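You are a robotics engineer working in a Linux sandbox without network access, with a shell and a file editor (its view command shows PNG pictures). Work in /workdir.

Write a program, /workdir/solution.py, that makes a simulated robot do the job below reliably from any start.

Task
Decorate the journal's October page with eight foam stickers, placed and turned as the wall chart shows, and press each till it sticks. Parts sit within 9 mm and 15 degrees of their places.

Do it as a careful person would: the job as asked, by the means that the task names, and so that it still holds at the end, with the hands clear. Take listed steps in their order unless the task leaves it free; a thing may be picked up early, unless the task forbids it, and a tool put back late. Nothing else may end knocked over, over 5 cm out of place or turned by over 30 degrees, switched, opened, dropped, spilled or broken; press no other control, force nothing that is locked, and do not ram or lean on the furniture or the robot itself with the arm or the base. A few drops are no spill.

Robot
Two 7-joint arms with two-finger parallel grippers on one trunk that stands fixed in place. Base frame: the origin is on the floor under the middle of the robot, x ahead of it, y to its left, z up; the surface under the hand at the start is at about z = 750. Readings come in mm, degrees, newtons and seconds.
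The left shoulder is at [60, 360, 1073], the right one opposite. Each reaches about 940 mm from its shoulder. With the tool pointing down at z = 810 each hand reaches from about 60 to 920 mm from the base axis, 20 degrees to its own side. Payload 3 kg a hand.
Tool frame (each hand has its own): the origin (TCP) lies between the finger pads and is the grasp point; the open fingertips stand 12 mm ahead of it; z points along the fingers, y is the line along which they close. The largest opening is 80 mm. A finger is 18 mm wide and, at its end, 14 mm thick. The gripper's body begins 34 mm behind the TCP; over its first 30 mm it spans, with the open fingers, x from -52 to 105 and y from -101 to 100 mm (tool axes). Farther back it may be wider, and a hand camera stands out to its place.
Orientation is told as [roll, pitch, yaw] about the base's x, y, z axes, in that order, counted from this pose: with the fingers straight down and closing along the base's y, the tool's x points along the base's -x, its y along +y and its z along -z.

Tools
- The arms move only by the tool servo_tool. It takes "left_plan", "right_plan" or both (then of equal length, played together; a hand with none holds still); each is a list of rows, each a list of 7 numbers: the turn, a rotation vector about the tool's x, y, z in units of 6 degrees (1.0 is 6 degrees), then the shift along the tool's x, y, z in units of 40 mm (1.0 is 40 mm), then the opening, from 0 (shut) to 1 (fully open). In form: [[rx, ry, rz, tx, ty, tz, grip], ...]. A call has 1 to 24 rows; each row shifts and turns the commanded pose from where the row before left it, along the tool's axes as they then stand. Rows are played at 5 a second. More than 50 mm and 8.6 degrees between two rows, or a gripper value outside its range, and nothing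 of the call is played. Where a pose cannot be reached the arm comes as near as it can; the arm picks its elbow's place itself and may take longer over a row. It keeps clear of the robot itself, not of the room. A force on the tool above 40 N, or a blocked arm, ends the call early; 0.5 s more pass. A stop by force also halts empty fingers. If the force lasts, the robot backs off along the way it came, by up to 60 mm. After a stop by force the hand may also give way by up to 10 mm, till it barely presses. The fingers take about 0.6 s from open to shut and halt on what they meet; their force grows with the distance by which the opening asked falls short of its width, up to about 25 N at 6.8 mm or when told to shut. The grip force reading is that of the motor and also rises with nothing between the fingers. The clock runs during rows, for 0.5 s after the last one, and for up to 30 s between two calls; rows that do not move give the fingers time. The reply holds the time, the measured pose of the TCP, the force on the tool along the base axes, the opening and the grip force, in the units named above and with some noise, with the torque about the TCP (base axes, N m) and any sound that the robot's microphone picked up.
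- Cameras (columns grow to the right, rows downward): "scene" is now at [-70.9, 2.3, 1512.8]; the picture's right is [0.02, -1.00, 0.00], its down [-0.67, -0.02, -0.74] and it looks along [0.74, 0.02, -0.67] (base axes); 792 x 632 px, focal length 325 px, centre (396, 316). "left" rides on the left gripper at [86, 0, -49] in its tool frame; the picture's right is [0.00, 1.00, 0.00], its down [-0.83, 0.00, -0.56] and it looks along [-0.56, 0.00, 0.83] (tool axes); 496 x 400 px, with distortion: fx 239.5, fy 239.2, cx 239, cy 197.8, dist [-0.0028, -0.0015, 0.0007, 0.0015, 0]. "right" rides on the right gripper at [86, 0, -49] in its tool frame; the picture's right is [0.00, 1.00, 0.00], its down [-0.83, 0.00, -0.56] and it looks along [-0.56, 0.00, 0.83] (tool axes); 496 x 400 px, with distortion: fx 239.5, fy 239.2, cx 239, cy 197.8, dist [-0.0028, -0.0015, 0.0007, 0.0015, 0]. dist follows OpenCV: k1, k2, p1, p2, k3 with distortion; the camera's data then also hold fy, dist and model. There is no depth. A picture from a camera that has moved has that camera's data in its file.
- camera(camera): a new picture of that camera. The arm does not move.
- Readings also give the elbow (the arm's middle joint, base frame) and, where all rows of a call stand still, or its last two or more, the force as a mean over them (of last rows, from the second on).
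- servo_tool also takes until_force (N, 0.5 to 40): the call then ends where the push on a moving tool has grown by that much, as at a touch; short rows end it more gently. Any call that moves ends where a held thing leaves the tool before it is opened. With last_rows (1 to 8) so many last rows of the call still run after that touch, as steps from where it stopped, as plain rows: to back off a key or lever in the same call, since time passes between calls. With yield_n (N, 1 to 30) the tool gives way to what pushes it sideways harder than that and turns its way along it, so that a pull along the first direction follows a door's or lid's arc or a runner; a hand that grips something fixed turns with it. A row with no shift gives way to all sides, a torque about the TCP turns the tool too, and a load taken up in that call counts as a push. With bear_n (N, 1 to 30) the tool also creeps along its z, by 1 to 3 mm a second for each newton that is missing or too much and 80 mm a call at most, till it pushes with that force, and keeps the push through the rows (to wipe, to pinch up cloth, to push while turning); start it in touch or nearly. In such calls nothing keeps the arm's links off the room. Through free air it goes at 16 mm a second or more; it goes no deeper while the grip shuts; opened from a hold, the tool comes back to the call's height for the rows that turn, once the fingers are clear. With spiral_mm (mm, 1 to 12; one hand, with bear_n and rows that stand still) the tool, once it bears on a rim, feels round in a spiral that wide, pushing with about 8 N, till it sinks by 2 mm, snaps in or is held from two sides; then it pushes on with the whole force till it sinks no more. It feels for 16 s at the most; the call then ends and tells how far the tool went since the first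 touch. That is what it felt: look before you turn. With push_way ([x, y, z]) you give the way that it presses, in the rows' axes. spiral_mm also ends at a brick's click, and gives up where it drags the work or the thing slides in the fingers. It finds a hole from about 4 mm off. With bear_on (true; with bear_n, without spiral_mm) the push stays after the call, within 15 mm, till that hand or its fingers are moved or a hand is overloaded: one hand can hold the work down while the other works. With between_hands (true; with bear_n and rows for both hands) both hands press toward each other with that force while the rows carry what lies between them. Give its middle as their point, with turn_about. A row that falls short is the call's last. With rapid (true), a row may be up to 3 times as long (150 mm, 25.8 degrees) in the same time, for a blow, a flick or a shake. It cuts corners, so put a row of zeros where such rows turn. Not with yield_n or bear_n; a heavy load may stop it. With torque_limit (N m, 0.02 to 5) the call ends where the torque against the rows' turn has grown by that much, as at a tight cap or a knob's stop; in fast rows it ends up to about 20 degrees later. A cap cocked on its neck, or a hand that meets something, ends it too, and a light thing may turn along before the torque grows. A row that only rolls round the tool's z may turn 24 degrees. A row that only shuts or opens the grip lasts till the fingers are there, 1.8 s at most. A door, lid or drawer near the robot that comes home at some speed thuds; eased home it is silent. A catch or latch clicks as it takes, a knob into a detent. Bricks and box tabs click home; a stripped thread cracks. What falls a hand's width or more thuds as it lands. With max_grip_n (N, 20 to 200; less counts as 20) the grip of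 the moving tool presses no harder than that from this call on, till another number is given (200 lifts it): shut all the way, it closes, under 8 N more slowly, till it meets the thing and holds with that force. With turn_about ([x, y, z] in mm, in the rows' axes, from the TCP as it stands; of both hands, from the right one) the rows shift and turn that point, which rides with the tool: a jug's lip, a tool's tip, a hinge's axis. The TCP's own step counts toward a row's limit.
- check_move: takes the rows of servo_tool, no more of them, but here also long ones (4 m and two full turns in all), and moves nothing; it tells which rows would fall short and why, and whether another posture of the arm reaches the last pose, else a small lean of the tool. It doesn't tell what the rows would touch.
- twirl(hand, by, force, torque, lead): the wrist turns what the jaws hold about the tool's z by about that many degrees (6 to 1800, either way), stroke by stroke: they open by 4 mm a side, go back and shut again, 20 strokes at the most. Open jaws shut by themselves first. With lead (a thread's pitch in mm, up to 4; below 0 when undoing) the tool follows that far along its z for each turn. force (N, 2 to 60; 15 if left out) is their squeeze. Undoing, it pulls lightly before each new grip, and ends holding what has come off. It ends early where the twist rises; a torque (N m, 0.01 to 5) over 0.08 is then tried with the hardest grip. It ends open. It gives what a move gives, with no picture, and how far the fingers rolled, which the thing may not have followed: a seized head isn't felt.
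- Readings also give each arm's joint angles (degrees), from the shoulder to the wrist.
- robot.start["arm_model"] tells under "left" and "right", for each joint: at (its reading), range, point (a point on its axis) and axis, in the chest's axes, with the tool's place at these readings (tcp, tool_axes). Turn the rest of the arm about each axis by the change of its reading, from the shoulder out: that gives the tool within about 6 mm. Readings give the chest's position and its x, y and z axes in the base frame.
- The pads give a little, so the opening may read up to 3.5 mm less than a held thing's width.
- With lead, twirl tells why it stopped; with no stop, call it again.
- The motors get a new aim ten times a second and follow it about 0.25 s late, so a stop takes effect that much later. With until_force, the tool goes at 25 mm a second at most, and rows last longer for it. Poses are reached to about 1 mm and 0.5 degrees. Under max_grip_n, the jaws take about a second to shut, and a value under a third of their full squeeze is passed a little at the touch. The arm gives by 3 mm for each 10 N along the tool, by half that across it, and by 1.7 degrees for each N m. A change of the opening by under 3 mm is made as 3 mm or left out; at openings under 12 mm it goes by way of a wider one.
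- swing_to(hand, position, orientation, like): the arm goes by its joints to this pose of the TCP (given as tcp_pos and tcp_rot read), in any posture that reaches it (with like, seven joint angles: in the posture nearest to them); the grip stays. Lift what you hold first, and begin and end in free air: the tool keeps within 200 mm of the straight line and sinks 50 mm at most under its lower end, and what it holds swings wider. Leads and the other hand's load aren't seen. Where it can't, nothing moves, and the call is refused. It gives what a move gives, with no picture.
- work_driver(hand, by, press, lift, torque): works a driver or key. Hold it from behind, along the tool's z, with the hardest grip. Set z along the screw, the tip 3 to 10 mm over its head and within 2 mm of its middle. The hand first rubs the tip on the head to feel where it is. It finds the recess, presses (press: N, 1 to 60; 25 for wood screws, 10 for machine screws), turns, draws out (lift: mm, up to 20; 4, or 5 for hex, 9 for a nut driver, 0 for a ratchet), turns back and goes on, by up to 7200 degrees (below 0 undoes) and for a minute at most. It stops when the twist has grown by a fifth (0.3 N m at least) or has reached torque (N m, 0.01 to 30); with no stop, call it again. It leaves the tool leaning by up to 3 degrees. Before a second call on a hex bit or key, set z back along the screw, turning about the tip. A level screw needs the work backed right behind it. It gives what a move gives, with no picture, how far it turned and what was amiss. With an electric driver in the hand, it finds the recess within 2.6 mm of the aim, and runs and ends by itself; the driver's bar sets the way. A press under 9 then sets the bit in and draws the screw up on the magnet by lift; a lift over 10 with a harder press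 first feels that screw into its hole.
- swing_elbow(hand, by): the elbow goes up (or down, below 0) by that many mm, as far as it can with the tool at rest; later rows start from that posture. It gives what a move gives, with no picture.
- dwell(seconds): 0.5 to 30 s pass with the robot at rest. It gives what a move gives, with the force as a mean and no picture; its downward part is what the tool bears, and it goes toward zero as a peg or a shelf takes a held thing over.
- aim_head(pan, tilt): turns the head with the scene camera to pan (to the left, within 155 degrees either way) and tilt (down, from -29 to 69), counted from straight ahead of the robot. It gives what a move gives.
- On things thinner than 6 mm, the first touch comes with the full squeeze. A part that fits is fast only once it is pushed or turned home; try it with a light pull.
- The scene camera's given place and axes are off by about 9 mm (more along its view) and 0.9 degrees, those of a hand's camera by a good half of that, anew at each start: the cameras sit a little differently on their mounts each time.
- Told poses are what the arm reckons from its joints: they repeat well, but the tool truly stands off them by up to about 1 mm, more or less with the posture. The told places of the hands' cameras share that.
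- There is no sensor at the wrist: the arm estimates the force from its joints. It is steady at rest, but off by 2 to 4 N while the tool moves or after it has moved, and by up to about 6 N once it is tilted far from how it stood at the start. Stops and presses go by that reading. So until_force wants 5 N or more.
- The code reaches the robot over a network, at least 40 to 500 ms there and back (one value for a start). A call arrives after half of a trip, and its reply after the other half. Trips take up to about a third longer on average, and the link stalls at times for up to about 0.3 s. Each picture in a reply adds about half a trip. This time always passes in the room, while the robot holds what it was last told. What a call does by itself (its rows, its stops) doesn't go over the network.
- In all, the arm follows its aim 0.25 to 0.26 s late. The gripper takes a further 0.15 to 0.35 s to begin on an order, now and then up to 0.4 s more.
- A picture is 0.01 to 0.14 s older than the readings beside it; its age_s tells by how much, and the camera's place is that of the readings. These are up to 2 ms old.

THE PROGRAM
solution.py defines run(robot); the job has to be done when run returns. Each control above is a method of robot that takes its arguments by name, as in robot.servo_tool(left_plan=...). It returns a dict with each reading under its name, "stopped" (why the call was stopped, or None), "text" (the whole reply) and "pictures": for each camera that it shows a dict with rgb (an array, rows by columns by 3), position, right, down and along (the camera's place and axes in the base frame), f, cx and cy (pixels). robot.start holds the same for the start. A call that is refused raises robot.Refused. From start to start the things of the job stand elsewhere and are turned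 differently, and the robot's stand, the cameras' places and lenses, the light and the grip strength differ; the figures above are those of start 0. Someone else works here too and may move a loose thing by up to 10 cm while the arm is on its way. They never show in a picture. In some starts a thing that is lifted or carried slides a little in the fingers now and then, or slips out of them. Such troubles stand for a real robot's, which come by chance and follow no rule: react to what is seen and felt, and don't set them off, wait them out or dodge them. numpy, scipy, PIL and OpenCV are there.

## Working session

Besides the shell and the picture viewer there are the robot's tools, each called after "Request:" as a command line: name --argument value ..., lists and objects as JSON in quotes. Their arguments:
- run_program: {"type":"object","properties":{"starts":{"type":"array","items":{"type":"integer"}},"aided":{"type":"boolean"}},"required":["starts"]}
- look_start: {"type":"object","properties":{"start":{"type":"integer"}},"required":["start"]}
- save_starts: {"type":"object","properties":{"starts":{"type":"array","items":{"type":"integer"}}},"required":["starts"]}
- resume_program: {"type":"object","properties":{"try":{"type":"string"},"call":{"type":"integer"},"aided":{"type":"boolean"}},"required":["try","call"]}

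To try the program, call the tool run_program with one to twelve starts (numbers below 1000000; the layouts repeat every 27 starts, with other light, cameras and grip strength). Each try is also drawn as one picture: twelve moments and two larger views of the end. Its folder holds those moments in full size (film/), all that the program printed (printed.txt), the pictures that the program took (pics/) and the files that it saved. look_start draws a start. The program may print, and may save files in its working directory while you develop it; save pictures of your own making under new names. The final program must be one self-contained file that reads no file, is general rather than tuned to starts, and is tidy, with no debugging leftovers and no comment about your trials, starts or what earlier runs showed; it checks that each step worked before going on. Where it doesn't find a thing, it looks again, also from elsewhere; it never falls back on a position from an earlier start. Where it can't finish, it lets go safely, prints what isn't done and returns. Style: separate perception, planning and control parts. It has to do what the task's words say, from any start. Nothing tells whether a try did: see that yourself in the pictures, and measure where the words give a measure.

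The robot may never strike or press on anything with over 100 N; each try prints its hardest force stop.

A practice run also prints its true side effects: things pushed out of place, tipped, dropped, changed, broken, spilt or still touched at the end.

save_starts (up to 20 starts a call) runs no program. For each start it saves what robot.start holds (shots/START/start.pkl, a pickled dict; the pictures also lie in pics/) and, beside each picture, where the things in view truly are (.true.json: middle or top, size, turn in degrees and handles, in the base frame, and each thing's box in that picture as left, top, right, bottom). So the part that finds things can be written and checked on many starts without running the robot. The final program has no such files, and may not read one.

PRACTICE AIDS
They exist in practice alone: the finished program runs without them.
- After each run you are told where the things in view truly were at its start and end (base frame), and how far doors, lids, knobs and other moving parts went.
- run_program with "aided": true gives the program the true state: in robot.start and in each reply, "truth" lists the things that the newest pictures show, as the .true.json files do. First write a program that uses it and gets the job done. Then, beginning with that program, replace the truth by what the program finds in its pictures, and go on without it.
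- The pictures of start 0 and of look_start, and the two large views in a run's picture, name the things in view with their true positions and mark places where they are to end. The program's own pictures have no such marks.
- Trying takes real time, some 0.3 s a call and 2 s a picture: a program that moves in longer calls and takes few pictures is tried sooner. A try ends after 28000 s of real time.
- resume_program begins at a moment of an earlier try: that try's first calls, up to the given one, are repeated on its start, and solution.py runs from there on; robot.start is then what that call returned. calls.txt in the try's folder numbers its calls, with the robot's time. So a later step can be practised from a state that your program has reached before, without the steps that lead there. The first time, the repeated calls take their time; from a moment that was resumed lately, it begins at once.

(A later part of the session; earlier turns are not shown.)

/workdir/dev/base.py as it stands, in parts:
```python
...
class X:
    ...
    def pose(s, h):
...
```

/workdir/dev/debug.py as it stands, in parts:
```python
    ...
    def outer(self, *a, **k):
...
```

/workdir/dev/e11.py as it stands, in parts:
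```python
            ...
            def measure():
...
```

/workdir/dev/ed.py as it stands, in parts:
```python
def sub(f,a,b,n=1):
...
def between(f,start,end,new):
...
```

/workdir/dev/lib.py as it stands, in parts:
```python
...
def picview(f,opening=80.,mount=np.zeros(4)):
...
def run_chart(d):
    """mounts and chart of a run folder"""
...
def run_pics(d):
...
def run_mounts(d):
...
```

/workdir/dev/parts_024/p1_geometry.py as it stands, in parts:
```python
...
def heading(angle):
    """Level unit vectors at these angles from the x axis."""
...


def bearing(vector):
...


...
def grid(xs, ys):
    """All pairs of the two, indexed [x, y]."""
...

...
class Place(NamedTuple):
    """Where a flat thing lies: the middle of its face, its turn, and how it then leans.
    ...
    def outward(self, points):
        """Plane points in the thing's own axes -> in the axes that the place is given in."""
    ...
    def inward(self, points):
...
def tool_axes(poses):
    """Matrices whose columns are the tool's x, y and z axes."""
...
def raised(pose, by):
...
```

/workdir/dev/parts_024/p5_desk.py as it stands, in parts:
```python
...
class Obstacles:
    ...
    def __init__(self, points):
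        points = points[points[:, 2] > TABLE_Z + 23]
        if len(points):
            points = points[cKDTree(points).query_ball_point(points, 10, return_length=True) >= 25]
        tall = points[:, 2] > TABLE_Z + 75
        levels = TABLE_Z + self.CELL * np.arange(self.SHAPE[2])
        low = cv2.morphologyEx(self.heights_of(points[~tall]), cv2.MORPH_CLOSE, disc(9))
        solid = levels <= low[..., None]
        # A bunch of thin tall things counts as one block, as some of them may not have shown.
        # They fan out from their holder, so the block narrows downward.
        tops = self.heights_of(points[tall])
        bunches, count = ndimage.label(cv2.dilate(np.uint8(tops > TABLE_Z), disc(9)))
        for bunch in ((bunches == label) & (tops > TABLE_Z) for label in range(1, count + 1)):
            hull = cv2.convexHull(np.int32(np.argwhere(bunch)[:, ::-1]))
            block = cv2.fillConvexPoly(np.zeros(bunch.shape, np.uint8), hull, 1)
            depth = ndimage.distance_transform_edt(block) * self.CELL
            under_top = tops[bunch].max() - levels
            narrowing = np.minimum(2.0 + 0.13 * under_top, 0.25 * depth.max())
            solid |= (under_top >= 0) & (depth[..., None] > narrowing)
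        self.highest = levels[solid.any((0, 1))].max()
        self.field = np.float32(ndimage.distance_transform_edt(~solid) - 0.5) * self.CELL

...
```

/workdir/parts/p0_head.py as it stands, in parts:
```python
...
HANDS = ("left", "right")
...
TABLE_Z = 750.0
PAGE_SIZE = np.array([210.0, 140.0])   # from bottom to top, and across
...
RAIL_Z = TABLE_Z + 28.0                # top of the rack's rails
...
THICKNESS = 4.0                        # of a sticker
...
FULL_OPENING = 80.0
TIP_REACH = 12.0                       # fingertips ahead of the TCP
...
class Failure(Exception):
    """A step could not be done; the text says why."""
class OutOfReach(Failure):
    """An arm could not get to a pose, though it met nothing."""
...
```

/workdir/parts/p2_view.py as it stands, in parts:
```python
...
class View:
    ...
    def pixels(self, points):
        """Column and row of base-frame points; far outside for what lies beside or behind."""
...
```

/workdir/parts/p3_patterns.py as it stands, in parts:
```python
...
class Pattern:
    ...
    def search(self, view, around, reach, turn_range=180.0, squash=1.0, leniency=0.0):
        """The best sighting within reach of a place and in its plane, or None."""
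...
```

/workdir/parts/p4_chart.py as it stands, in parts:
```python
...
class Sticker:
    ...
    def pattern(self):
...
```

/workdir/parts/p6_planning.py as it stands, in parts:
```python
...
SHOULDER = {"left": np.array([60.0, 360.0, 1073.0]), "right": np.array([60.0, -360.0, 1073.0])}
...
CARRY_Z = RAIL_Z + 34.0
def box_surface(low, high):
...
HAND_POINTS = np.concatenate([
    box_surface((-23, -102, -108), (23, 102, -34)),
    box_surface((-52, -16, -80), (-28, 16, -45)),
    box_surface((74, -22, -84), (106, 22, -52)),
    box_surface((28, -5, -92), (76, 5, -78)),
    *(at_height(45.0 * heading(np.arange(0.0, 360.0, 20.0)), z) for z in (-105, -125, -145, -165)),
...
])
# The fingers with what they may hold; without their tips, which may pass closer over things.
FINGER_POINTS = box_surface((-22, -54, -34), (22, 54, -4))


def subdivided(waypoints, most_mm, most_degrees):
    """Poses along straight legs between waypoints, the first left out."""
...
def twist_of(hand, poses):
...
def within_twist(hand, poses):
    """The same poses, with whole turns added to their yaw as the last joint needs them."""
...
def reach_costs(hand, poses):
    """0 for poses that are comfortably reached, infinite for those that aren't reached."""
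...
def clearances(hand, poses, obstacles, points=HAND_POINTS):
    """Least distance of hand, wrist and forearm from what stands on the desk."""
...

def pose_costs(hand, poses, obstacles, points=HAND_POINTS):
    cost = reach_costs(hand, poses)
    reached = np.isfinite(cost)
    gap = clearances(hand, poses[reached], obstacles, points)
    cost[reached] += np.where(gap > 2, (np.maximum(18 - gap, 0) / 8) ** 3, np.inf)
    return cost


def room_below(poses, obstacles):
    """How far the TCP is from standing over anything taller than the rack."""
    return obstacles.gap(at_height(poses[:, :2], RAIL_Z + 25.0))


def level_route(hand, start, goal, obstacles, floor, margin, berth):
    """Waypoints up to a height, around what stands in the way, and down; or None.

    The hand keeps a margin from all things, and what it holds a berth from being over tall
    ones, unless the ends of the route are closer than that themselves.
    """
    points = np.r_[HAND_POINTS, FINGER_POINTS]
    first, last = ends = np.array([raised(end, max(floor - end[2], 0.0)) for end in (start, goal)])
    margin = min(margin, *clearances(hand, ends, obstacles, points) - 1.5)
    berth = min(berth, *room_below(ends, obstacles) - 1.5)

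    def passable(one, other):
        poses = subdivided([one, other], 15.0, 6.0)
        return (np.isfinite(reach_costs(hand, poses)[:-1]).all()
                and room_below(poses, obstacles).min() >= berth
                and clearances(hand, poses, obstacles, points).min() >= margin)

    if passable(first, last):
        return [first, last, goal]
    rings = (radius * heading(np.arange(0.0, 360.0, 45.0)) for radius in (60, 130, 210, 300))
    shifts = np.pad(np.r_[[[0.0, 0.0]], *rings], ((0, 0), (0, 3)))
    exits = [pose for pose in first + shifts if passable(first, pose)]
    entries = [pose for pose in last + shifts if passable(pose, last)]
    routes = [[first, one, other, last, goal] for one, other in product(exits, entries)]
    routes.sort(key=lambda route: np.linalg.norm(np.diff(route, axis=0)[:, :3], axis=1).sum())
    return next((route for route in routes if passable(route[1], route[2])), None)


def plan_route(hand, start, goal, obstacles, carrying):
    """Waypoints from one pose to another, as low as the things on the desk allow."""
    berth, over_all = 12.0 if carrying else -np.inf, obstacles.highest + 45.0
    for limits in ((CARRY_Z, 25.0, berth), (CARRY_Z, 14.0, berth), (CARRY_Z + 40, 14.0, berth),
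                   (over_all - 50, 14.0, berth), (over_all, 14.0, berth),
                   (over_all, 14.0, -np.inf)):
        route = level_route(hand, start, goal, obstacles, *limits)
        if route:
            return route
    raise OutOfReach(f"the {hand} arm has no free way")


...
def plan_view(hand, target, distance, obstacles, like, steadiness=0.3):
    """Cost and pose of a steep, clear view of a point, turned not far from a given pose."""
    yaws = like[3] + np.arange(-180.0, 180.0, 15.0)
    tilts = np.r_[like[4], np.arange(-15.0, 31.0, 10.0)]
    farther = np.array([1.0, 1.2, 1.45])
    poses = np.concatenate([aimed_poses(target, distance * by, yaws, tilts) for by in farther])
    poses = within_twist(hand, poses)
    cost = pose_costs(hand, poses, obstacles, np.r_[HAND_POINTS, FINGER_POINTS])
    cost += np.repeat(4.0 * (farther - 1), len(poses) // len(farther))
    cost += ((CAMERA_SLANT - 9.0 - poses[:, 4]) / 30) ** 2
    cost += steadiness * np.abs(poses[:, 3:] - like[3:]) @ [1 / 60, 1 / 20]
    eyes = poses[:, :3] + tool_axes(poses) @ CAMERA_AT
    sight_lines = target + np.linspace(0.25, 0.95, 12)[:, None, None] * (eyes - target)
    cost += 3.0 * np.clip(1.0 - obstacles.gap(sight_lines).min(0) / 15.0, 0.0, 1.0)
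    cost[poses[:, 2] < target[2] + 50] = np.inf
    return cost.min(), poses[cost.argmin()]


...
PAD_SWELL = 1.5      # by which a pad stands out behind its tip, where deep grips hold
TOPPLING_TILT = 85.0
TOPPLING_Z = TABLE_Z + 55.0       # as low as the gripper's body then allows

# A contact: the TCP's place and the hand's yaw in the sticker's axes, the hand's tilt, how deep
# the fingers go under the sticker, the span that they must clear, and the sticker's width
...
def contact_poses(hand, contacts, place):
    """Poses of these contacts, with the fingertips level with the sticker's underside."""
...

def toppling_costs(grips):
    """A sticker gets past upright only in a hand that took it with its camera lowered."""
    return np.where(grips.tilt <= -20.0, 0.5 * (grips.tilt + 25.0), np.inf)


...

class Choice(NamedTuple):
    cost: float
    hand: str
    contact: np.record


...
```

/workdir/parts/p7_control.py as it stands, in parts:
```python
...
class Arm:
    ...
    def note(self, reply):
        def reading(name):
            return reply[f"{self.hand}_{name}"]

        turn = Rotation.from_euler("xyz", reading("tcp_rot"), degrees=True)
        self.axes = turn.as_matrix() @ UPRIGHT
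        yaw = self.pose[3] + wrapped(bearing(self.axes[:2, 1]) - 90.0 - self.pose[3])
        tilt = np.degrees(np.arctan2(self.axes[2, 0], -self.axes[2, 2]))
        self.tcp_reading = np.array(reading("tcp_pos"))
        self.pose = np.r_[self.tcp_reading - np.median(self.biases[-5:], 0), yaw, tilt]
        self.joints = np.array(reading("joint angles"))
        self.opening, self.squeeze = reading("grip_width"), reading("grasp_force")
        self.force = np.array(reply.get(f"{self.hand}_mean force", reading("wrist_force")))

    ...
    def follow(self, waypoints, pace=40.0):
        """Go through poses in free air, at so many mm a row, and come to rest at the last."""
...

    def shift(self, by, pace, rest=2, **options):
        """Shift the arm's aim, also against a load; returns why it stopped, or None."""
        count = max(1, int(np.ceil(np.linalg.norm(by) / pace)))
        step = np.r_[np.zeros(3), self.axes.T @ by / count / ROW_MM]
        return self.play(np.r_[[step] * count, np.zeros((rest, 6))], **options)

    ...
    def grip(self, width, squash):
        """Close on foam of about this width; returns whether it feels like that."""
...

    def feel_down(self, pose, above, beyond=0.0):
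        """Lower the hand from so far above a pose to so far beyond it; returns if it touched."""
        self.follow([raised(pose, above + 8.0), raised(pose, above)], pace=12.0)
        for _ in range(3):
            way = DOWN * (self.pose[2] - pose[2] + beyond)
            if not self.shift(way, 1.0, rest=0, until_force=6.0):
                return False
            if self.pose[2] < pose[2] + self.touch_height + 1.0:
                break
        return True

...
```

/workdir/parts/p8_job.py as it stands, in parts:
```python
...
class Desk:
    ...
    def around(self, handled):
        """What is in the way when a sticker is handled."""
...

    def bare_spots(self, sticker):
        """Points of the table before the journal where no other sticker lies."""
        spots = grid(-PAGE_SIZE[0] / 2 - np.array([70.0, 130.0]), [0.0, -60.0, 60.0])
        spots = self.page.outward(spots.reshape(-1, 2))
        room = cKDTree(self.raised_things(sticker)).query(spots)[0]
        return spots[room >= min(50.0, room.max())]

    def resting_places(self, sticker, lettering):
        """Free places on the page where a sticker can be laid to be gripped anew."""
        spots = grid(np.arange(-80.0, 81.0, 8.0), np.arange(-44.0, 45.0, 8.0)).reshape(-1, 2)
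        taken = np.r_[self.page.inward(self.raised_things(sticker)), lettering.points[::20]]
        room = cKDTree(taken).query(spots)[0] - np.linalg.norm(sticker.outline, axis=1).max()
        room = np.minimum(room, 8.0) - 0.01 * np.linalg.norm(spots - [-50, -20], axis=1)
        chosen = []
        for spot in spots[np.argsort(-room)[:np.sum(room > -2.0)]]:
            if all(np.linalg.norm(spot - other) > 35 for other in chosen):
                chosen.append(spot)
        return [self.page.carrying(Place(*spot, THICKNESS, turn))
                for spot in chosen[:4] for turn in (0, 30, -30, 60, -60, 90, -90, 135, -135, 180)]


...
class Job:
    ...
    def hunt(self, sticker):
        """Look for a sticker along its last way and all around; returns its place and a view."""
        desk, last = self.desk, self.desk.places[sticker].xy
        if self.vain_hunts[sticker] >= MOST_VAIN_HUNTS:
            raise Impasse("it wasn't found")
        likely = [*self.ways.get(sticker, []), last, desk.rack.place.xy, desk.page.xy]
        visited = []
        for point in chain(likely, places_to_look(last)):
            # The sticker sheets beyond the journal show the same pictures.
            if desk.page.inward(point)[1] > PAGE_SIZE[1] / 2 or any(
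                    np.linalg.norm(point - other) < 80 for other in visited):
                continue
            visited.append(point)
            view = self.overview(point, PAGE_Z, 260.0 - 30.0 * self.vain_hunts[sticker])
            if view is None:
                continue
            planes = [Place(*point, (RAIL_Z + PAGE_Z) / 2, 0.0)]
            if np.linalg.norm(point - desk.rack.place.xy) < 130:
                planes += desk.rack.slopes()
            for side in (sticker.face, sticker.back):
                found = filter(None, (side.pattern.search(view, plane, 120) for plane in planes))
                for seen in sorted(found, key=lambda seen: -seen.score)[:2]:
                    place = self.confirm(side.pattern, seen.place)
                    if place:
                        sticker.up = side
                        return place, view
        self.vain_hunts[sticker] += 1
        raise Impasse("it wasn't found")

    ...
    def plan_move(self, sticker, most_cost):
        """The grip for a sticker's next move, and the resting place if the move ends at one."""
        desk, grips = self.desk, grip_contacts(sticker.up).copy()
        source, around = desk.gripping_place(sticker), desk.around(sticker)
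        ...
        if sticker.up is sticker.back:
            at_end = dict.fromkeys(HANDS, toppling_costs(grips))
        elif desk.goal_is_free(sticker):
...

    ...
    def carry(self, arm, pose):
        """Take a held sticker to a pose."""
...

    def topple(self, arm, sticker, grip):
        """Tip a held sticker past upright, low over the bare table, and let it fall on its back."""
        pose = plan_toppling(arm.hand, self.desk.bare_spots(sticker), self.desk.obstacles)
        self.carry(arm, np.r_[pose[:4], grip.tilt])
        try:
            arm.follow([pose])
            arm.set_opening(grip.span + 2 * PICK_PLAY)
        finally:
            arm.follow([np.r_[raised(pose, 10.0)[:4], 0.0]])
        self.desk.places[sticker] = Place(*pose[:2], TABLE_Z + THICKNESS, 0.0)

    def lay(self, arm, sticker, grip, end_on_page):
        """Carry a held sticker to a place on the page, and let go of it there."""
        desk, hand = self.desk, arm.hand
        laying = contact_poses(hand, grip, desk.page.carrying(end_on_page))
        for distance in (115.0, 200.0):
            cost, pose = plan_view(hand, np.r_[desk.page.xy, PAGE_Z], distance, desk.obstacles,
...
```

```bash
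cd /workdir && cp -r parts dev/parts_025 && cat dev/ed.py && python3 - <<'EOF'
exec(open('/workdir/dev/ed.py').read())
# phantom bunches
sub('p5','''        tall = points[:, 2] > TABLE_Z + 75
''','''        tall = points[:, 2] > TABLE_Z + 75
        support = cKDTree(points[:, :2]).query_ball_point(points[:, :2], 40, return_length=True)
''') if False else None
sub('p5','''        if len(points):
            points = points[cKDTree(points).query_ball_point(points, 10, return_length=True) >= 25]
''','''        for radius, least in ((10, 25), (60, 150)):    # stray points are false matches
            company = cKDTree(points).query_ball_point(points, radius, return_length=True)
            points = points[company >= least]
''')
sub('p6','''# The fingers with what they may hold; without their tips, which may pass closer over things.
FINGER_POINTS = box_surface((-22, -54, -34), (22, 54, -4))
''','''# The fingers with what they may hold, and their tips, which may pass closer over the rack.
FINGER_POINTS = box_surface((-22, -54, -34), (22, 54, -4))
TIP_POINTS = box_surface((-16, -54, TIP_REACH), (16, 54, TIP_REACH))
''')
between('p6','def pose_costs(','def room_below(','''def travel_clearances(hand, poses, obstacles):
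    """The same with the fingers, whose tips keep some more room over tall things."""
    tips = poses[:, None, :3] + TIP_POINTS @ tool_axes(poses).transpose(0, 2, 1)
    tips[..., 2] = np.maximum(tips[..., 2] - 18.0, RAIL_Z + 40.0)
    return np.minimum(clearances(hand, poses, obstacles, np.r_[HAND_POINTS, FINGER_POINTS]),
                      obstacles.gap(tips).min(1))


def pose_costs(hand, poses, obstacles, measure=clearances):
    cost = reach_costs(hand, poses)
    reached = np.isfinite(cost)
    gap = measure(hand, poses[reached], obstacles)
    cost[reached] += np.where(gap > 2, (np.maximum(18 - gap, 0) / 8) ** 3, np.inf)
    return cost


''')
between('p6','def level_route(','    if passable(first, last):','''def level_route(hand, start, goal, obstacles, floor, margin, berth):
    """Waypoints up to a height, around what stands in the way, and down; or None.

    The hand keeps a margin from all things, and what it holds a berth from being over tall
    ones; less only near an end of the route that is closer than that itself.
    """
    first, last = ends = np.array([raised(end, max(floor - end[2], 0.0)) for end in (start, goal)])
    end_gaps = travel_clearances(hand, ends, obstacles)
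    berth = min(berth, *room_below(ends, obstacles) - 1.5)

    def passable(one, other):
        poses = subdivided([one, other], 15.0, 6.0)
        from_ends = np.linalg.norm(poses[:, None, :3] - ends[:, :3], axis=2)
        needed = np.minimum(margin, np.min(end_gaps - 1.5 + 0.1 * from_ends, 1))
        return (np.isfinite(reach_costs(hand, poses)[:-1]).all()
                and room_below(poses, obstacles).min() >= berth
                and np.all(travel_clearances(hand, poses, obstacles) >= needed))

''')
sub('p6','obstacles.highest + 45.0','obstacles.highest + 60.0')
sub('p6','''    for limits in ((CARRY_Z, 25.0, berth), (CARRY_Z, 14.0, berth), (CARRY_Z + 40, 14.0, berth),
                   (over_all - 50, 14.0, berth), (over_all, 14.0, berth),
                   (over_all, 14.0, -np.inf)):''','''    for limits in ((CARRY_Z, 25.0, berth), (CARRY_Z, 14.0, berth), (CARRY_Z + 40, 14.0, berth),
                   (over_all - 65, 14.0, berth), (over_all, 14.0, berth),
                   (over_all, 14.0, -np.inf)):''')
sub('p6','cost = pose_costs(hand, poses, obstacles, np.r_[HAND_POINTS, FINGER_POINTS])','cost = pose_costs(hand, poses, obstacles, travel_clearances)')
EOF
grep -n "FINGER_POINTS" -r parts dev/t_plan3.py; cat dev/t_plan3.py; python3 dev/t_tall.py | head -0
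```

```text
def sub(f,a,b,n=1):
    f='/workdir/parts/'+f if not f.startswith('/') else f
    import glob
    f=glob.glob(f+'*')[0]
    s=open(f).read(); assert s.count(a)>=1,(f,a); assert n==0 or s.count(a)==1,(f,a,'many'); open(f,'w').write(s.replace(a,b))
def between(f,start,end,new):
    import glob
    f=glob.glob('/workdir/parts/'+f+'*')[0]
    s=open(f).read(); i=s.index(start); j=s.index(end,i) if end else len(s); open(f,'w').write(s[:i]+new+s[j:])
parts/p6_planning.py:36:FINGER_POINTS = box_surface((-22, -54, -34), (22, 54, -4))
parts/p6_planning.py:107:    return np.minimum(clearances(hand, poses, obstacles, np.r_[HAND_POINTS, FINGER_POINTS]),
exec(open('/workdir/dev/lib.py').read())
import time, json
M,(st,lett)=run_chart('/workdir/runs/024_start1011')
P0=np.load('view/pts0.npy'); P0=P0[(P0[:,2]>773)&(P0[:,0]<760)&((P0[:,1]>20)|(P0[:,1]<-200))]
DT=[-10,0,20,0,0,-20,0,20]
def layout(s):
    T={}
    for f in glob.glob(f'shots/{s}/pics/*.true.json'):
        for t in json.load(open(f))['things']: T[t['name']]=t
    for n,ref in (('pink highlighter cap',(675,135)),('grey fineliner cap',(704,147)),('thermal printer',(642,-280)),('magenta gel pen cap',(658,103)),('black fineliner cap',(669,79))):
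        if n in T: d=np.array(T[n]['centre'][:2])-ref; break
    S=[T.get('foam %s sticker'%n) for n in NAMES]
    return d,S
REL=np.array([(68,0),(-60,56),(0,56),(68,56),(-60,0),(-60,-56),(0,0),(0,-56.)])
def make(s):
    d,S=layout(s); j=[i for i,t in enumerate(S) if t]
    if not j: return None
    j=j[0]; yaw=S[j]['yaw']+90; c=np.array(S[j]['centre'][:2])-turned(REL[j],yaw)
    rack=at_height(c+turned(grid(np.arange(-75,85,1.5),np.arange(-80,80,1.5)).reshape(-1,2),yaw),783.)
    D=Desk(Obstacles(np.r_[P0+np.r_[d,0],rack]),Place(605+d[0],230+d[1],757.,0))
    D.places={k:Place(*(c+turned(r-(turned(k.outline,dt).min(0)+turned(k.outline,dt).max(0))/2,yaw)),782.,yaw+dt) for k,r,dt in zip(st,REL,DT)}; D.rack=Rack(D.places)
    J=Job.__new__(Job); J.desk=D; J.stickers=st; J.lettering=lett; J.working=None; J.penalties=defaultdict(float)
    return J,d,c,yaw
if __name__=='__main__':
  for s in map(int,sys.argv[1:]) if len(sys.argv)>1 else range(27):
    m=make(s)
    if not m: print(s,'no truth'); continue
    J,d,c,yaw=m; D=J.desk; txt='%2d dy%4.0f rack %.0f,%.0f '%(s,d[1],*c); t0=time.time()
    for k,n in zip(st,NAMES):
        txt+='| '+n[:2]+n[4]+' '
        for i in range(4):
            try: ch,rest=J.plan_move(k,np.inf)
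            except Failure as e: txt+='FAIL '; break
            J.working=ch.hand; g=ch.contact
            txt+='%s%.0f/%.0f/%.0f%s:%.0f '%(ch.hand[0].upper(),g.yaw%180,g.tilt,g.depth,'@%.0f'%a if abs(a:=heading(g.yaw%180)@[g.x,g.y])>7 else '',ch.cost)
            D.places[k]=rest or D.page.carrying(k.goal)
            if not rest: break
    print(txt,flush=True)Exception ignored on flushing sys.stdout:
BrokenPipeError: [Errno 32] Broken pipe
```

```bash
cd /workdir && python3 - <<'EOF'
exec(open('/workdir/dev/ed.py').read())
between('p6','TOPPLING_TILT = 85.0','# A contact:','''TOPPLING_TILT = 80.0
TOPPLING_Z = TABLE_Z + 56.0       # as low as the gripper's body then allows
STROKE = 175.0                    # the way of a hand that lets a sticker topple

''')
between('p6','def toppling_costs(','class Choice(','''def toppling_costs(hand, grips, place):
    """A sticker gets upright only in a hand that took it with its camera a little lowered."""
    twist = twist_of(hand, contact_poses(hand, grips, place))
    return np.where(grips.tilt < 0, (twist / 100.0) ** 4, np.inf)


def plan_stroke(hand, start, spots, taken, obstacles):
    """The ends of a backward stroke with nearly level fingers, over a spot and clear of things.

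    It runs across the arm's plane, which keeps the wrist off the table.
    """
    strokes, costs, things = [], [], cKDTree(taken)
    for spot, aside in product(spots, (-120, -105, -90, -75, -60, 60, 75, 90, 105, 120)):
        yaw = bearing(spot - SHOULDER[hand][:2]) + aside
        middle = within_twist(hand, np.r_[spot, TOPPLING_Z, yaw, TOPPLING_TILT])
        poses = middle + np.outer(np.linspace(-0.5, 0.5, 5), np.r_[STROKE * heading(yaw), 0, 0, 0])
        room = things.query(poses[1:, :2])[0].min()
        strokes.append(poses[[0, -1]])
        costs.append(pose_costs(hand, poses, obstacles).max() + (max(70.0 - room, 0) / 15) ** 2
                     + ((abs(aside) - 90) / 40) ** 2 + (np.abs(twist_of(hand, poses)).max() / 130) ** 4
                     + np.linalg.norm(poses[0, :2] - start[:2]) / 200)
    if not np.isfinite(min(costs)):
        raise Failure("there is no room to turn it over")
    return strokes[np.argmin(costs)]


''')
sub('p7','''        self.joints = np.array(reading("joint angles"))
''','''        self.joints, self.elbow = np.array(reading("joint angles")), np.array(reading("elbow"))
''')
sub('p7','''    def shift(self, by, pace''','''    def raise_elbow(self):
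        """Bring the elbow above the shoulder, so that the forearm comes down steeply."""
        if self.elbow[2] < SHOULDER[self.hand][2] + 100.0:
            try:
                self.note(self.robot.swing_elbow(hand=self.hand, by=300.0))
            except self.robot.Refused as refusal:
                raise OutOfReach(f"the {self.hand} elbow refused to rise: {refusal}") from refusal
        if self.elbow[2] < SHOULDER[self.hand][2]:
            raise OutOfReach(f"the {self.hand} elbow stays low")

    def shift(self, by, pace''')
sub('p7','''    def feel_down(self''','''    def let_go_moving(self, goal, opening):
        """Open the fingers during a steady stroke to a pose."""
        self.asked_opening = float(min(opening, FULL_OPENING))
        stop = self.shift(goal[:3] - self.pose[:3], 36.0)
        if stop:
            raise Failure(f"the {self.hand} arm was stopped: {stop}")

    def feel_down(self''')
between('p8','    def bare_spots(','    def resting_places(','''    def table_spots(self):
        """Points of the table before the journal."""
        spots = grid(-PAGE_SIZE[0] / 2 - np.array([75.0, 110.0, 145.0]), np.arange(-240.0, 121.0, 40.0))
        return self.page.outward(spots.reshape(-1, 2))

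''')
sub('p8','at_end = dict.fromkeys(HANDS, toppling_costs(grips))','at_end = {hand: toppling_costs(hand, grips, source) for hand in HANDS}')
between('p8','    def topple(','    def lay(','''    def topple(self, arm, sticker, grip):
        """Let go of a held sticker upright and moving, so that it trips over onto its back."""
        desk = self.desk
        start, end = plan_stroke(arm.hand, arm.pose, desk.table_spots(),
                                 desk.around(sticker).clutter[:, :2], desk.obstacles)
        self.carry(arm, np.r_[raised(start, 60.0)[:4], grip.tilt])
        try:
            arm.follow([raised(start, 60.0)])
            arm.raise_elbow()
            arm.follow([start], pace=20.0)
            arm.let_go_moving(end, grip.span + 25.0)
        finally:
            arm.follow([raised(arm.pose, 30.0), np.r_[raised(arm.pose, 60.0)[:4], 0.0]])
        desk.places[sticker] = Place(*(start + end)[:2] / 2, TABLE_Z + THICKNESS, 0.0)

''')
sub('p8','''            if desk.page.inward(point)[1] > PAGE_SIZE[1] / 2 or any(
                    np.linalg.norm(point - other) < 80 for other in visited):''','''            if np.all(desk.page.inward(point) > PAGE_SIZE / 2 * [-1.5, 1]) or any(
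                    np.linalg.norm(point - other) < 80 for other in visited):''')
EOF
python3 - <<'EOF'
import re,glob
# confirm errors for stickers on the table in run 025
for f in sorted(glob.glob('/workdir/runs/025_*/log.txt')):
    L=open(f).read().split('\n')
    for i,l in enumerate(L):
        if 'confirm' in l: print(f.split('/')[3][4:],l[13:].strip()[:120],'||',next((re.sub(r'.*(TRUE.*)',r'\1',m)[:70] for m in L[i+1:i+3] if 'locate' in m and 'TRUE' in m),''))
EOF
```

```text
start0 confirm relief (412.5 243.8 767.5 68.5) -> (410.0 246.3 753.0 67.9 lean 4 6) || 
start0 confirm relief (425.8 275.6 767.5 -31.3) -> (424.6 278.9 754.9 -55.7 lean 2 -2) || TRUE back [426.0, 280.0, 752.0] yaw 60.0 tilt 180
start0 confirm relief (425.8 277.7 767.5 -30.6) -> (424.4 279.5 754.4 -30.8 lean -2 -2) || TRUE back [426.0, 280.0, 752.0] yaw 60.0 tilt 180
start0 confirm tint (397.8 235.4 767.5 23.5) -> (394.2 237.3 753.7 23.6 lean 1 4) || TRUE (395.5 237.2 754.0 23.0) tilt 0 err(hand axes) [1.1 0.6] 1
start0 confirm relief (346.0 220.1 767.5 85.2) -> (340.6 216.8 755.5 85.9 lean -2 4) || TRUE back [340.0, 216.0, 752.0] yaw 155.0 tilt 180
start0 confirm relief (431.3 240.9 767.5 178.6) -> (431.0 238.6 755.8 178.8 lean -2 3) || TRUE back [430.0, 236.0, 752.0] yaw -112.0 tilt 180
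start0 confirm relief (357.8 214.7 767.5 171.7) -> (356.8 213.0 753.1 171.5 lean -2 -2) || 
start0 confirm relief (372.0 208.7 767.5 -160.2) -> (367.2 209.2 753.0 -160.4 lean -1 -0) || TRUE back [368.0, 208.0, 752.0] yaw -91.0 tilt 180
start0 confirm tint (432.8 251.6 767.5 -44.4) -> (430.9 254.3 753.3 -44.5 lean 1 -0) || TRUE (432.2 254.4 754.0 -44.0) tilt 0 err(hand axes) [1.  0.7] -0
start0 confirm relief (396.9 218.7 767.5 -168.0) -> (393.4 219.3 755.3 -167.6 lean -0 1) || TRUE back [393.0, 220.0, 752.0] yaw -78.0 tilt 180
start0 confirm tint (413.0 245.5 767.5 -17.6) -> (410.1 248.0 754.2 -17.8 lean 1 -2) || TRUE (410.9 248.4 754.0 -18.0) tilt 0 err(hand axes) [0.5 0.7] 0
start10 confirm tint (445.5 298.5 767.5 88.6) -> (446.3 296.5 756.1 87.9 lean -1 -2) || TRUE (445.4 295.7 754.0 88.0) tilt 0 err(hand axes) [-0.9  0.8] -0
start10 confirm tint (443.0 292.5 767.5 88.4) -> (444.9 294.3 757.1 87.2 lean -1 5) || TRUE (445.4 295.7 754.0 88.0) tilt 0 err(hand axes) [-1.2 -0.7] -1
start10 confirm relief (376.6 300.9 767.5 177.0) -> (373.6 299.2 757.6 177.1 lean -1 2) || TRUE back [372.0, 297.0, 752.0] yaw -113.0 tilt 180
start10 confirm relief (348.5 302.9 767.5 -170.0) -> (349.6 302.7 755.5 -169.8 lean 5 -7) || 
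start10 confirm relief (349.7 298.7 767.5 -167.2) -> (350.5 303.6 754.2 -168.3 lean 6 -4) || 
start10 confirm relief (380.2 233.7 767.5 -56.7) -> (382.8 231.0 755.6 -57.1 lean -6 -3) || 
start10 confirm relief (385.3 243.0 767.5 -11.5) -> (388.5 240.5 754.6 -11.2 lean -7 -4) || TRUE back [391.0, 241.0, 752.0] yaw 59.0 tilt 180
start10 confirm relief (380.3 229.8 767.5 -85.1) -> (383.1 227.0 756.5 -85.2 lean -5 -4) || TRUE back [386.0, 225.0, 752.0] yaw -15.0 tilt 180
start10 confirm tint (753.9 -36.8 767.5 16.2) -> (755.1 -39.9 782.6 15.9 lean 1 3) || TRUE (754.8 -40.2 782.0 16.0) tilt 0 err(hand axes) [ 0.1 -0.4] -0
start10 confirm tint (756.4 -45.5 767.5 26.7) -> (758.1 -43.2 784.3 25.9 lean -2 0) || TRUE (756.0 -43.2 782.0 26.0) tilt 0 err(hand axes) [-1.8  1.2] -0
start10 confirm relief (488.8 -8.9 767.5 153.1) -> (487.3 -12.1 758.8 154.1 lean -8 3) || TRUE back [487.0, -13.0, 752.0] yaw -98.0 tilt 180
start10 confirm relief (488.9 -10.3 767.5 153.7) -> (487.9 -12.8 757.1 154.1 lean -7 6) || TRUE back [487.0, -13.0, 752.0] yaw -98.0 tilt 180
start10 confirm relief (431.4 339.9 767.5 166.4) -> (432.2 340.0 758.7 166.1 lean -2 2) || TRUE back [431.0, 340.0, 752.0] yaw -86.0 tilt 180
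start10 confirm relief (431.4 340.8 767.5 165.5) -> (432.2 340.0 758.2 166.1 lean -1 2) || TRUE back [431.0, 340.0, 752.0] yaw -86.0 tilt 180
start14 confirm relief (478.2 290.7 767.5 133.6) -> (480.3 288.9 757.4 132.9 lean 0 1) || TRUE back [480.0, 292.0, 752.0] yaw -118.0 tilt 180
start14 confirm tint (412.8 305.5 767.5 -151.4) -> (411.9 304.8 754.6 -151.3 lean -0 -0) || TRUE (411.3 305.9 754.0 -151.0) tilt 0 err(hand axes) [1.1 0.6] -0
start14 confirm relief (431.5 301.9 767.5 2.1) -> (431.0 300.5 753.9 1.0 lean -12 -1) || TRUE back [431.0, 301.0, 752.0] yaw 92.0 tilt 180
start14 confirm relief (464.9 273.5 767.5 -10.6) -> (466.4 270.9 755.1 -6.4 lean 2 1) || TRUE back [466.0, 272.0, 752.0] yaw -92.0 tilt 0
start14 confirm relief (444.7 298.4 767.5 -125.0) -> (445.3 297.3 753.2 -125.8 lean -4 -5) || 
start14 confirm relief (674.0 -45.0 767.5 11.2) -> None || 
start14 confirm relief (869.8 -27.0 716.6 -54.1 lean -1 40) -> None || 
start14 confirm relief (380.6 265.2 767.5 -133.0) -> (383.6 264.6 754.4 -133.8 lean -0 0) || TRUE back [384.0, 264.0, 752.0] yaw -42.0 tilt 180
start14 confirm tint (394.9 253.6 767.5 45.5) -> (398.6 251.8 753.6 45.8 lean -3 -0) || TRUE (398.5 250.8 754.0 46.0) tilt 0 err(hand axes) [-0.3  0.9] -0
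start21 confirm relief (432.7 253.0 767.5 -51.9) -> (432.7 250.3 756.0 -52.9 lean -4 3) || TRUE back [431.0, 249.0, 752.0] yaw 57.0 tilt 180
start21 confirm relief (662.4 144.3 767.5 118.8) -> None || 
start21 confirm tint (394.0 335.4 767.5 154.1) -> (392.6 335.8 754.8 154.1 lean -4 -0) || TRUE (392.3 336.4 754.0 154.0) tilt 0 err(hand axes) [0.7 0.2] 0
start21 confirm tint (390.9 419.3 767.5 145.2) -> (390.8 425.2 756.0 144.7 lean 1 0) || TRUE (389.1 424.4 754.0 145.0) tilt 0 err(hand axes) [1.7 0.8] -0
start21 confirm relief (453.4 229.6 767.5 149.5) -> (459.0 229.8 755.6 149.5 lean -9 -3) || TRUE back [458.0, 230.0, 752.0] yaw 68.0 tilt 0
start21 confirm relief (459.4 229.9 767.5 149.0) -> (458.1 230.5 755.9 152.1 lean 8 7) || TRUE back [458.0, 230.0, 752.0] yaw 68.0 tilt 0
start21 confirm relief (459.3 230.0 767.5 148.4) -> (458.2 230.5 756.3 151.4 lean 6 6) || TRUE back [458.0, 230.0, 752.0] yaw 68.0 tilt 0
start21 confirm relief (457.5 229.8 767.5 147.3) -> (459.1 229.6 755.7 149.3 lean 3 -6) || TRUE back [458.0, 230.0, 752.0] yaw 68.0 tilt 0
start21 confirm relief (459.2 229.5 767.5 148.2) -> (458.3 230.7 754.3 152.2 lean 9 3) || TRUE back [458.0, 230.0, 752.0] yaw 68.0 tilt 0
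start21 confirm relief (457.7 229.9 767.5 148.6) -> (458.4 229.3 757.3 149.9 lean 0 -5) || TRUE back [458.0, 230.0, 752.0] yaw 68.0 tilt 0
start24 confirm tint (428.1 101.1 767.5 -112.2) -> (427.4 97.3 754.4 -112.3 lean 1 0) || TRUE (429.4 97.4 754.0 -112.0) tilt 0 err(hand axes) [-1.5 -1.3] -0
start24 confirm relief (486.6 122.3 767.5 -125.4) -> (489.1 119.3 752.4 -126.4 lean 4 8) || 
start24 confirm relief (449.2 80.3 767.5 73.3) -> (450.0 75.2 752.3 73.9 lean 4 6) || TRUE back [451.0, 76.0, 752.0] yaw 163.0 tilt 180
start24 confirm relief (445.9 122.1 767.5 42.8) -> (446.0 118.8 751.8 43.3 lean 7 3) || TRUE back [448.0, 120.0, 752.0] yaw 132.0 tilt 180
start24 confirm relief (486.5 67.6 767.5 59.3) -> (488.7 61.4 753.4 62.9 lean 4 2) || TRUE back [490.0, 62.0, 752.0] yaw -24.0 tilt 0
start24 confirm relief (492.5 62.7 767.5 60.5) -> None || 
start24 confirm relief (578.2 -330.8 767.5 45.0) -> None || 
start24 confirm relief (828.3 -74.4 750.5 126.0 lean 2 -40) -> None || 
start24 confirm relief (746.8 -410.6 767.5 143.9) -> None || 
start24 confirm relief (494.9 130.2 767.5 27.4) -> None || 
start3 confirm relief (382.3 56.4 767.5 122.1) -> (384.3 55.0 754.8 122.1 lean -3 0) || TRUE back [383.0, 56.0, 752.0] yaw -148.0 tilt 180
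start3 confirm tint (393.9 62.2 767.5 157.6) -> (396.5 60.9 753.6 157.5 lean 4 0) || TRUE (396.3 60.6 754.0 158.0) tilt 0 err(hand axes) [-0.   0.3] -0
start6 confirm tint (542.0 210.9 767.5 0.4) -> (543.3 210.9 762.2 0.3 lean -3 -4) || TRUE (544.1 211.0 761.0 1.0) tilt 0 err(hand axes) [-0.8 -0.1] -1
start6 confirm relief (402.0 240.0 767.5 31.4) -> (397.7 241.3 754.9 32.3 lean 6 4) || TRUE back [396.0, 240.0, 752.0] yaw 140.0 tilt 180
start6 confirm tint (419.3 234.9 767.5 -93.2) -> (415.8 236.4 754.6 -92.1 lean 6 -0) || TRUE (413.9 236.5 754.0 -92.0) tilt 0 err(hand axes) [-1.7 -0.9] -0
start6 confirm tint (416.2 235.2 767.5 10.6) -> (412.8 236.4 755.0 9.7 lean 1 -2) || TRUE (410.5 235.7 754.0 10.0) tilt 0 err(hand axes) [-1.6 -1.8] -0
start9 confirm relief (422.0 231.6 767.5 -92.6) -> (419.2 233.5 754.3 -92.0 lean 4 -0) || TRUE back [421.0, 234.0, 752.0] yaw -2.0 tilt 180
start9 confirm tint (406.6 196.7 767.5 -82.6) -> (403.1 196.7 753.4 -82.4 lean -4 -0) || TRUE (404.5 196.5 754.0 -83.0) tilt 0 err(hand axes) [1.3 0.6] 1
start9 confirm tint (457.0 298.0 767.5 112.2) -> (457.0 303.6 754.4 112.4 lean -2 -0) || TRUE (458.3 302.7 754.0 112.0) tilt 0 err(hand axes) [ 1.5 -0.5] 0
start9 confirm relief (420.9 237.8 767.5 45.7) -> (418.2 240.4 753.3 45.7 lean 1 2) || TRUE back [421.0, 240.0, 752.0] yaw 156.0 tilt 180
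start9 confirm relief (387.7 220.9 767.5 168.7) -> (383.5 222.5 754.2 168.8 lean 0 1) || TRUE back [384.0, 224.0, 752.0] yaw -82.0 tilt 180
start9 confirm tint (413.6 241.7 767.5 93.8) -> (410.5 244.1 752.4 93.9 lean -0 2) || TRUE (411.6 243.9 754.0 94.0) tilt 0 err(hand axes) [1.1 0.3] -0
```

```bash
cd /workdir && sed -n 149,170p runs/025_start21/log.txt | cut -c1-200; grep -n -A12 'topple right donut\|topple left donut\|topple .* strawberry' runs/025_start24/log.txt | cut -c1-200 | head -60
```

```text
 781.3 c343     topple right strawberry <x0.6 y-3.9 yaw90 t-25 d7.5 o33.5 w30.5 c2.3>
 797.4 c348   bring_to_goal strawberry inf
 801.8 c351      note_rack View (748.3 -5.3 778.0 3.8) -> None (748.3 -5.3 778.0 3.8) rails [-54.6   5.6  73.8]
 801.8 c351     hunt strawberry
 808.1 c357        confirm relief (453.4 229.6 767.5 149.5) -> (459.0 229.8 755.6 149.5 lean -9 -3) 
 808.1 c357      locate strawberry -> (459.0 229.8 754.0 149.5) off [153.72 149.55] TRUE back [458.0, 230.0, 752.0] yaw 68.0 tilt 0
 808.1 c357     transfer strawberry inf
 808.1 c357       plan [[4.05 right <x2.5 y0.2 yaw0 t-25 d0.0 o25.0 w25.0 c4.0>] None]
 808.1 c357       pick right strawberry <x2.5 y0.2 yaw0 t-25 d0.0 o25.0 w25.0 c4.0>
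 820.2 c361         !! last_look Failure it wasn't where it had been seen
 820.2 c361         !! pick Failure it wasn't where it had been seen
 820.2 c361       !! transfer Failure it wasn't where it had been seen
 820.2 c361     let_go
 828.8 c366      note_rack View (748.3 -5.3 778.0 3.8) -> None (748.3 -5.3 778.0 3.8) rails [-54.6   5.6  73.8]
 828.8 c366     hunt strawberry
 835.1 c372        confirm relief (459.4 229.9 767.5 149.0) -> (458.1 230.5 755.9 152.1 lean 8 7) 
 835.1 c372      locate strawberry -> (458.1 230.5 754.0 152.1) off [153.96 152.21] TRUE back [458.0, 230.0, 752.0] yaw 68.0 tilt 0
 835.1 c372     transfer strawberry inf
 835.1 c372       plan [[4.17 right <x2.5 y-0.1 yaw348 t-25 d0.0 o25.2 w25.2 c4.1>] None]
 835.1 c372       pick right strawberry <x2.5 y-0.1 yaw348 t-25 d0.0 o25.2 w25.2 c4.1>
 841.5 c375         !! last_look Failure it wasn't where it had been seen
 841.5 c375         !! pick Failure it wasn't where it had been seen
82: 421.4 c171     topple right strawberry <x-0.0 y-0.4 yaw84 t-20 d5.0 o34.1 w31.2 c1.5>
83- 441.6 c177   bring_to_goal strawberry inf
84- 446.5 c180      note_rack View (805.0 -176.7 778.0 3.2) -> None (805.0 -176.7 778.0 3.2) rails [-54.7   5.4  73.8]
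85- 446.5 c180     hunt strawberry
86- 454.9 c186        confirm relief (486.6 122.3 767.5 -125.4) -> (489.1 119.3 752.4 -126.4 lean 4 8) 
87- 454.9 c186      locate strawberry -> (489.1 119.3 754.0 -126.4) off [148.30 126.50] 
88- 454.9 c186     transfer strawberry inf
89- 454.9 c186       plan [[3.91 right <x2.5 y-0.2 yaw348 t-25 d0.0 o25.4 w25.4 c3.9>] None]
90- 454.9 c186       pick right strawberry <x2.5 y-0.2 yaw348 t-25 d0.0 o25.4 w25.4 c3.9>
91- 470.9 c190          last_look right strawberry [7.00 12.00] -> (490.0 119.5 754.0 -122.3) 
92- 481.8 c193          feel_down [488.6 117.5 764.7 225.7 -25. ] 28.00 4.50 -> True right pose [488.7 117.6 764.4 225.9 -24.8] F [ 2.2 -1.6  0.9] open 34.8 asked 34.4 sq 0.0 elbow [  39   56   12   7
93- 484.6 c194          grip 25.35 4.50 -> True right pose [488.8 117.7 764.4 225.9 -24.7] F [ 2.2 -1.7  0.8] open 21.5 asked 20.9 sq 2.2 elbow [  39   56   12   75   -9   73 -173]
94: 486.5 c195       topple right strawberry <x2.5 y-0.2 yaw348 t-25 d0.0 o25.4 w25.4 c3.9>
95- 513.4 c203      note_rack View (805.0 -176.7 778.0 3.2) -> None (805.0 -176.7 778.0 3.2) rails [-54.7   5.4  73.8]
96- 513.4 c203     hunt strawberry
97- 523.6 c210        confirm relief (449.2 80.3 767.5 73.3) -> (450.0 75.2 752.3 73.9 lean 4 6) 
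98- 523.6 c210      locate strawberry -> (450.0 75.2 754.0 73.9) off [203.38 73.75] TRUE back [451.0, 76.0, 752.0] yaw 163.0 tilt 180
99- 523.6 c210     transfer strawberry inf
100- 523.6 c210       plan [[4.00 right <x2.6 y0.1 yaw18 t-25 d0.0 o25.1 w25.1 c3.8>] None]
101- 523.6 c210       pick right strawberry <x2.6 y0.1 yaw18 t-25 d0.0 o25.1 w25.1 c3.8>
102- 534.1 c213          last_look right strawberry [7.00 12.00] -> (450.1 73.8 754.0 69.0) TRUE back [451.0, 76.0, 752.0] yaw 163.0 tilt 180
103- 544.8 c216          feel_down [450.9  76.2 764.7  87.  -25. ] 28.00 4.50 -> True right pose [451.   76.3 764.4  87.1 -24.9] F [ 0.2 -0.9  1.3] open 34.6 asked 34.1 sq 0.1 elbow [  64   37  -14  1
104- 547.5 c217          grip 25.15 4.50 -> True right pose [450.3  76.5 764.6  87.1 -24.9] F [ 1.1 -0.8  0.7] open 21.1 asked 20.6 sq 3.0 elbow [  64   37  -13  119   82   21 -110]
105: 549.3 c218       topple right strawberry <x2.6 y0.1 yaw18 t-25 d0.0 o25.1 w25.1 c3.8>
106- 570.9 c225      note_rack View (805.0 -176.7 778.0 3.2) -> None (805.0 -176.7 778.0 3.2) rails [-54.7   5.4  73.8]
107- 570.9 c225     hunt strawberry
108- 579.5 c231        confirm relief (445.9 122.1 767.5 42.8) -> (446.0 118.8 751.8 43.3 lean 7 3) 
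109- 579.5 c231      locate strawberry -> (446.0 118.8 754.0 43.3) off [188.67 43.20] TRUE back [448.0, 120.0, 752.0] yaw 132.0 tilt 180
110- 579.5 c231     transfer strawberry inf
111- 579.5 c231       plan [[4.25 right <x0.8 y0.5 yaw156 t-25 d0.0 o25.5 w25.5 c4.2>] None]
112- 579.5 c231       pick right strawberry <x0.8 y0.5 yaw156 t-25 d0.0 o25.5 w25.5 c4.2>
113- 594.1 c235          last_look right strawberry [7.00 12.00] -> (447.1 119.5 754.0 42.7) TRUE back [448.0, 120.0, 752.0] yaw 132.0 tilt 180
114- 605.1 c238          feel_down [447.4 120.4 764.7 198.7 -25. ] 28.00 4.50 -> True right pose [447.3 121.2 764.6 199.  -24.8] F [ 1.7 -1.3  0.7] open 34.0 asked 34.5 sq 0.1 elbow [  62   51  -18   
115- 607.0 c239         STOP stopped in row 5 (right hand): the held thing left the tool; the comma right pose [447.3 120.8 764.8 199.  -25.1] F [ 1.9 -1.1  1.2] open 16.1 asked 21.0 sq 17.3 elbow [  
116- 609.3 c240          grip 25.46 4.50 -> True right pose [447.2 120.4 764.6 199.  -25.1] F [ 1.9 -1.4  1. ] open 21.7 asked 21.0 sq 2.1 elbow [  62   51  -18   87   28   68 -167]
117: 611.1 c241       topple right strawberry <x0.8 y0.5 yaw156 t-25 d0.0 o25.5 w25.5 c4.2>
118- 637.4 c249      note_rack View (805.0 -176.7 778.0 3.2) -> None (805.0 -176.7 778.0 3.2) rails [-54.7   5.4  73.8]
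119- 637.4 c249     hunt strawberry
120- 645.9 c255        confirm relief (486.5 67.6 767.5 59.3) -> (488.7 61.4 753.4 62.9 lean 4 2) 
121- 645.9 c255      locate strawberry -> (488.7 61.4 754.0 62.9) off [179.97 62.79] TRUE back [490.0, 62.0, 752.0] yaw -24.0 tilt 0
122- 645.9 c255     transfer strawberry inf
123- 645.9 c255       plan [[4.60 right <x0.6 y0.2 yaw168 t-25 d0.0 o25.4 w25.4 c3.9>] None]
124- 645.9 c255       pick right strawberry <x0.6 y0.2 yaw168 t-25 d0.0 o25.4 w25.4 c3.9>
125- 661.4 c259         !! last_look Failure it wasn't where it had been seen
126- 661.4 c259         !! pick Failure it wasn't where it had been seen
127- 661.4 c259       !! transfer Failure it wasn't where it had been seen
128- 661.4 c259     let_go
129- 671.9 c264      note_rack View (805.0 -176.7 778.0 3.2) -> None (805.0 -176.7 778.0 3.2) rails [-54.7   5.4  73.8]
--
147: 801.8 c321     topple right donut <x-0.9 y0.7 yaw114 t-25 d0.0 o28.7 w28.7 c3.7>
148- 821.5 c326   bring_to_goal donut inf
149- 826.4 c329      note_rack View (804.2 -176.9 778.0 3.2) -> None (804.2 -176.9 778.0 3.2) rails [-54.7   5.4  73.8]
150- 826.4 c329     hunt donut
151- 834.9 c335        confirm relief (494.9 130.2 767.5 27.4) -> None 
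152- 907.8 c365       !! hunt Impasse it wasn't found
153- 907.8 c365     !! locate Impasse it wasn't found
154- 907.8 c365     let_go
155- 910.4 c366   withdraw
156- 910.4 c366     let_go
```

```bash
cd /workdir && cat > dev/t_straw.py <<'EOF'
exec(open('/workdir/dev/lib.py').read())
import subprocess
ims=[]
for s,ki,xy,calls in ((21,4,(458,230),(351,353,355,357,361)),(24,4,(490,62),(249,251,253,255,259)),(24,1,(495,130),(329,331,333,335))):
    d=f'/workdir/runs/025_start{s}'; M=run_mounts(d); _,(st,lett)=run_chart(d); k=st[ki]
    cams=[int(l.split()[0]) for l in open(d+'/calls.txt') if l.split()[-1]=='camera']; pics=run_pics(d)
    for c,f in zip(cams,pics):
        if not calls[0]<=c<=calls[-1]: continue
        h='left' if 'left' in f else 'right'; v=picview(f,80,M[h])
        out=[]
        for side in (k.face,k.back):
            for z in (754,767.5):
                r=side.pattern.search(v,Place(*xy,z,0),25,leniency=0.5)
                out.append('%.2f@%.0f'%(r.score,r.place.turn) if r else '-')
        print(s,c,v.pose.round(0),out)
        u,w=v.pixels(np.r_[xy,754.]).round().astype(int)
        im=np.pad(v.rgb.astype(np.uint8),((60,60),(60,60),(0,0)))[w+20:w+100,u+20:u+100]
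        ims.append(cv2.resize(im,(240,240),interpolation=cv2.INTER_CUBIC))
ims+= [ims[0]*0]*(-len(ims)%5)
cv2.imwrite('view/m.png',np.vstack([np.hstack(ims[i:i+5]) for i in range(0,len(ims),5)])[...,::-1])
EOF
python3 dev/t_straw.py
```

```text
21 351 [399. 204. 901. -28.  15.] ['0.90@158', '0.74@160', '0.62@150', '0.76@152']
21 353 [393. 208. 943. -28.  15.] ['0.84@159', '0.73@160', '0.59@149', '0.72@149']
21 355 [487. 212. 874. -28.  15.] ['0.94@158', '0.52@-27', '0.68@150', '0.69@149']
21 357 [506. 247. 874. -28.  15.] ['0.95@158', '0.67@157', '0.66@150', '0.69@147']
21 361 [ 456.  231.  824. -210.  -25.] ['0.95@158', '0.51@107', '0.56@154', '0.31@64']
24 249 [504. 107. 901. -41.  15.] ['0.82@67', '0.48@-153', '0.73@65', '0.62@61']
24 251 [499. 112. 942. -41.  15.] ['0.76@67', '0.57@-155', '0.75@59', '0.69@59']
24 253 [516.  42. 875. -41.  15.] ['0.85@66', '0.53@176', '0.69@63', '0.46@61']
24 255 [542.  72. 875. -41.  15.] ['0.87@66', '0.52@-170', '0.66@66', '0.45@59']
24 259 [ 489.   61.  825. -129.  -25.] ['0.94@66', '0.52@167', '0.49@61', '0.29@-126']
24 329 [504. 108. 901. -41.  15.] ['0.39@-179', '0.38@179', '0.93@27', '0.76@27']
24 331 [499. 112. 943. -41.  15.] ['0.39@180', '0.38@178', '0.90@27', '0.81@27']
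24 333 [524. 105. 874. -41.  15.] ['0.39@-179', '0.37@175', '0.96@27', '0.70@-4']
24 335 [550. 135. 874. -41.  15.] ['0.39@-9', '0.38@-3', '0.94@27', '0.68@-5']
```

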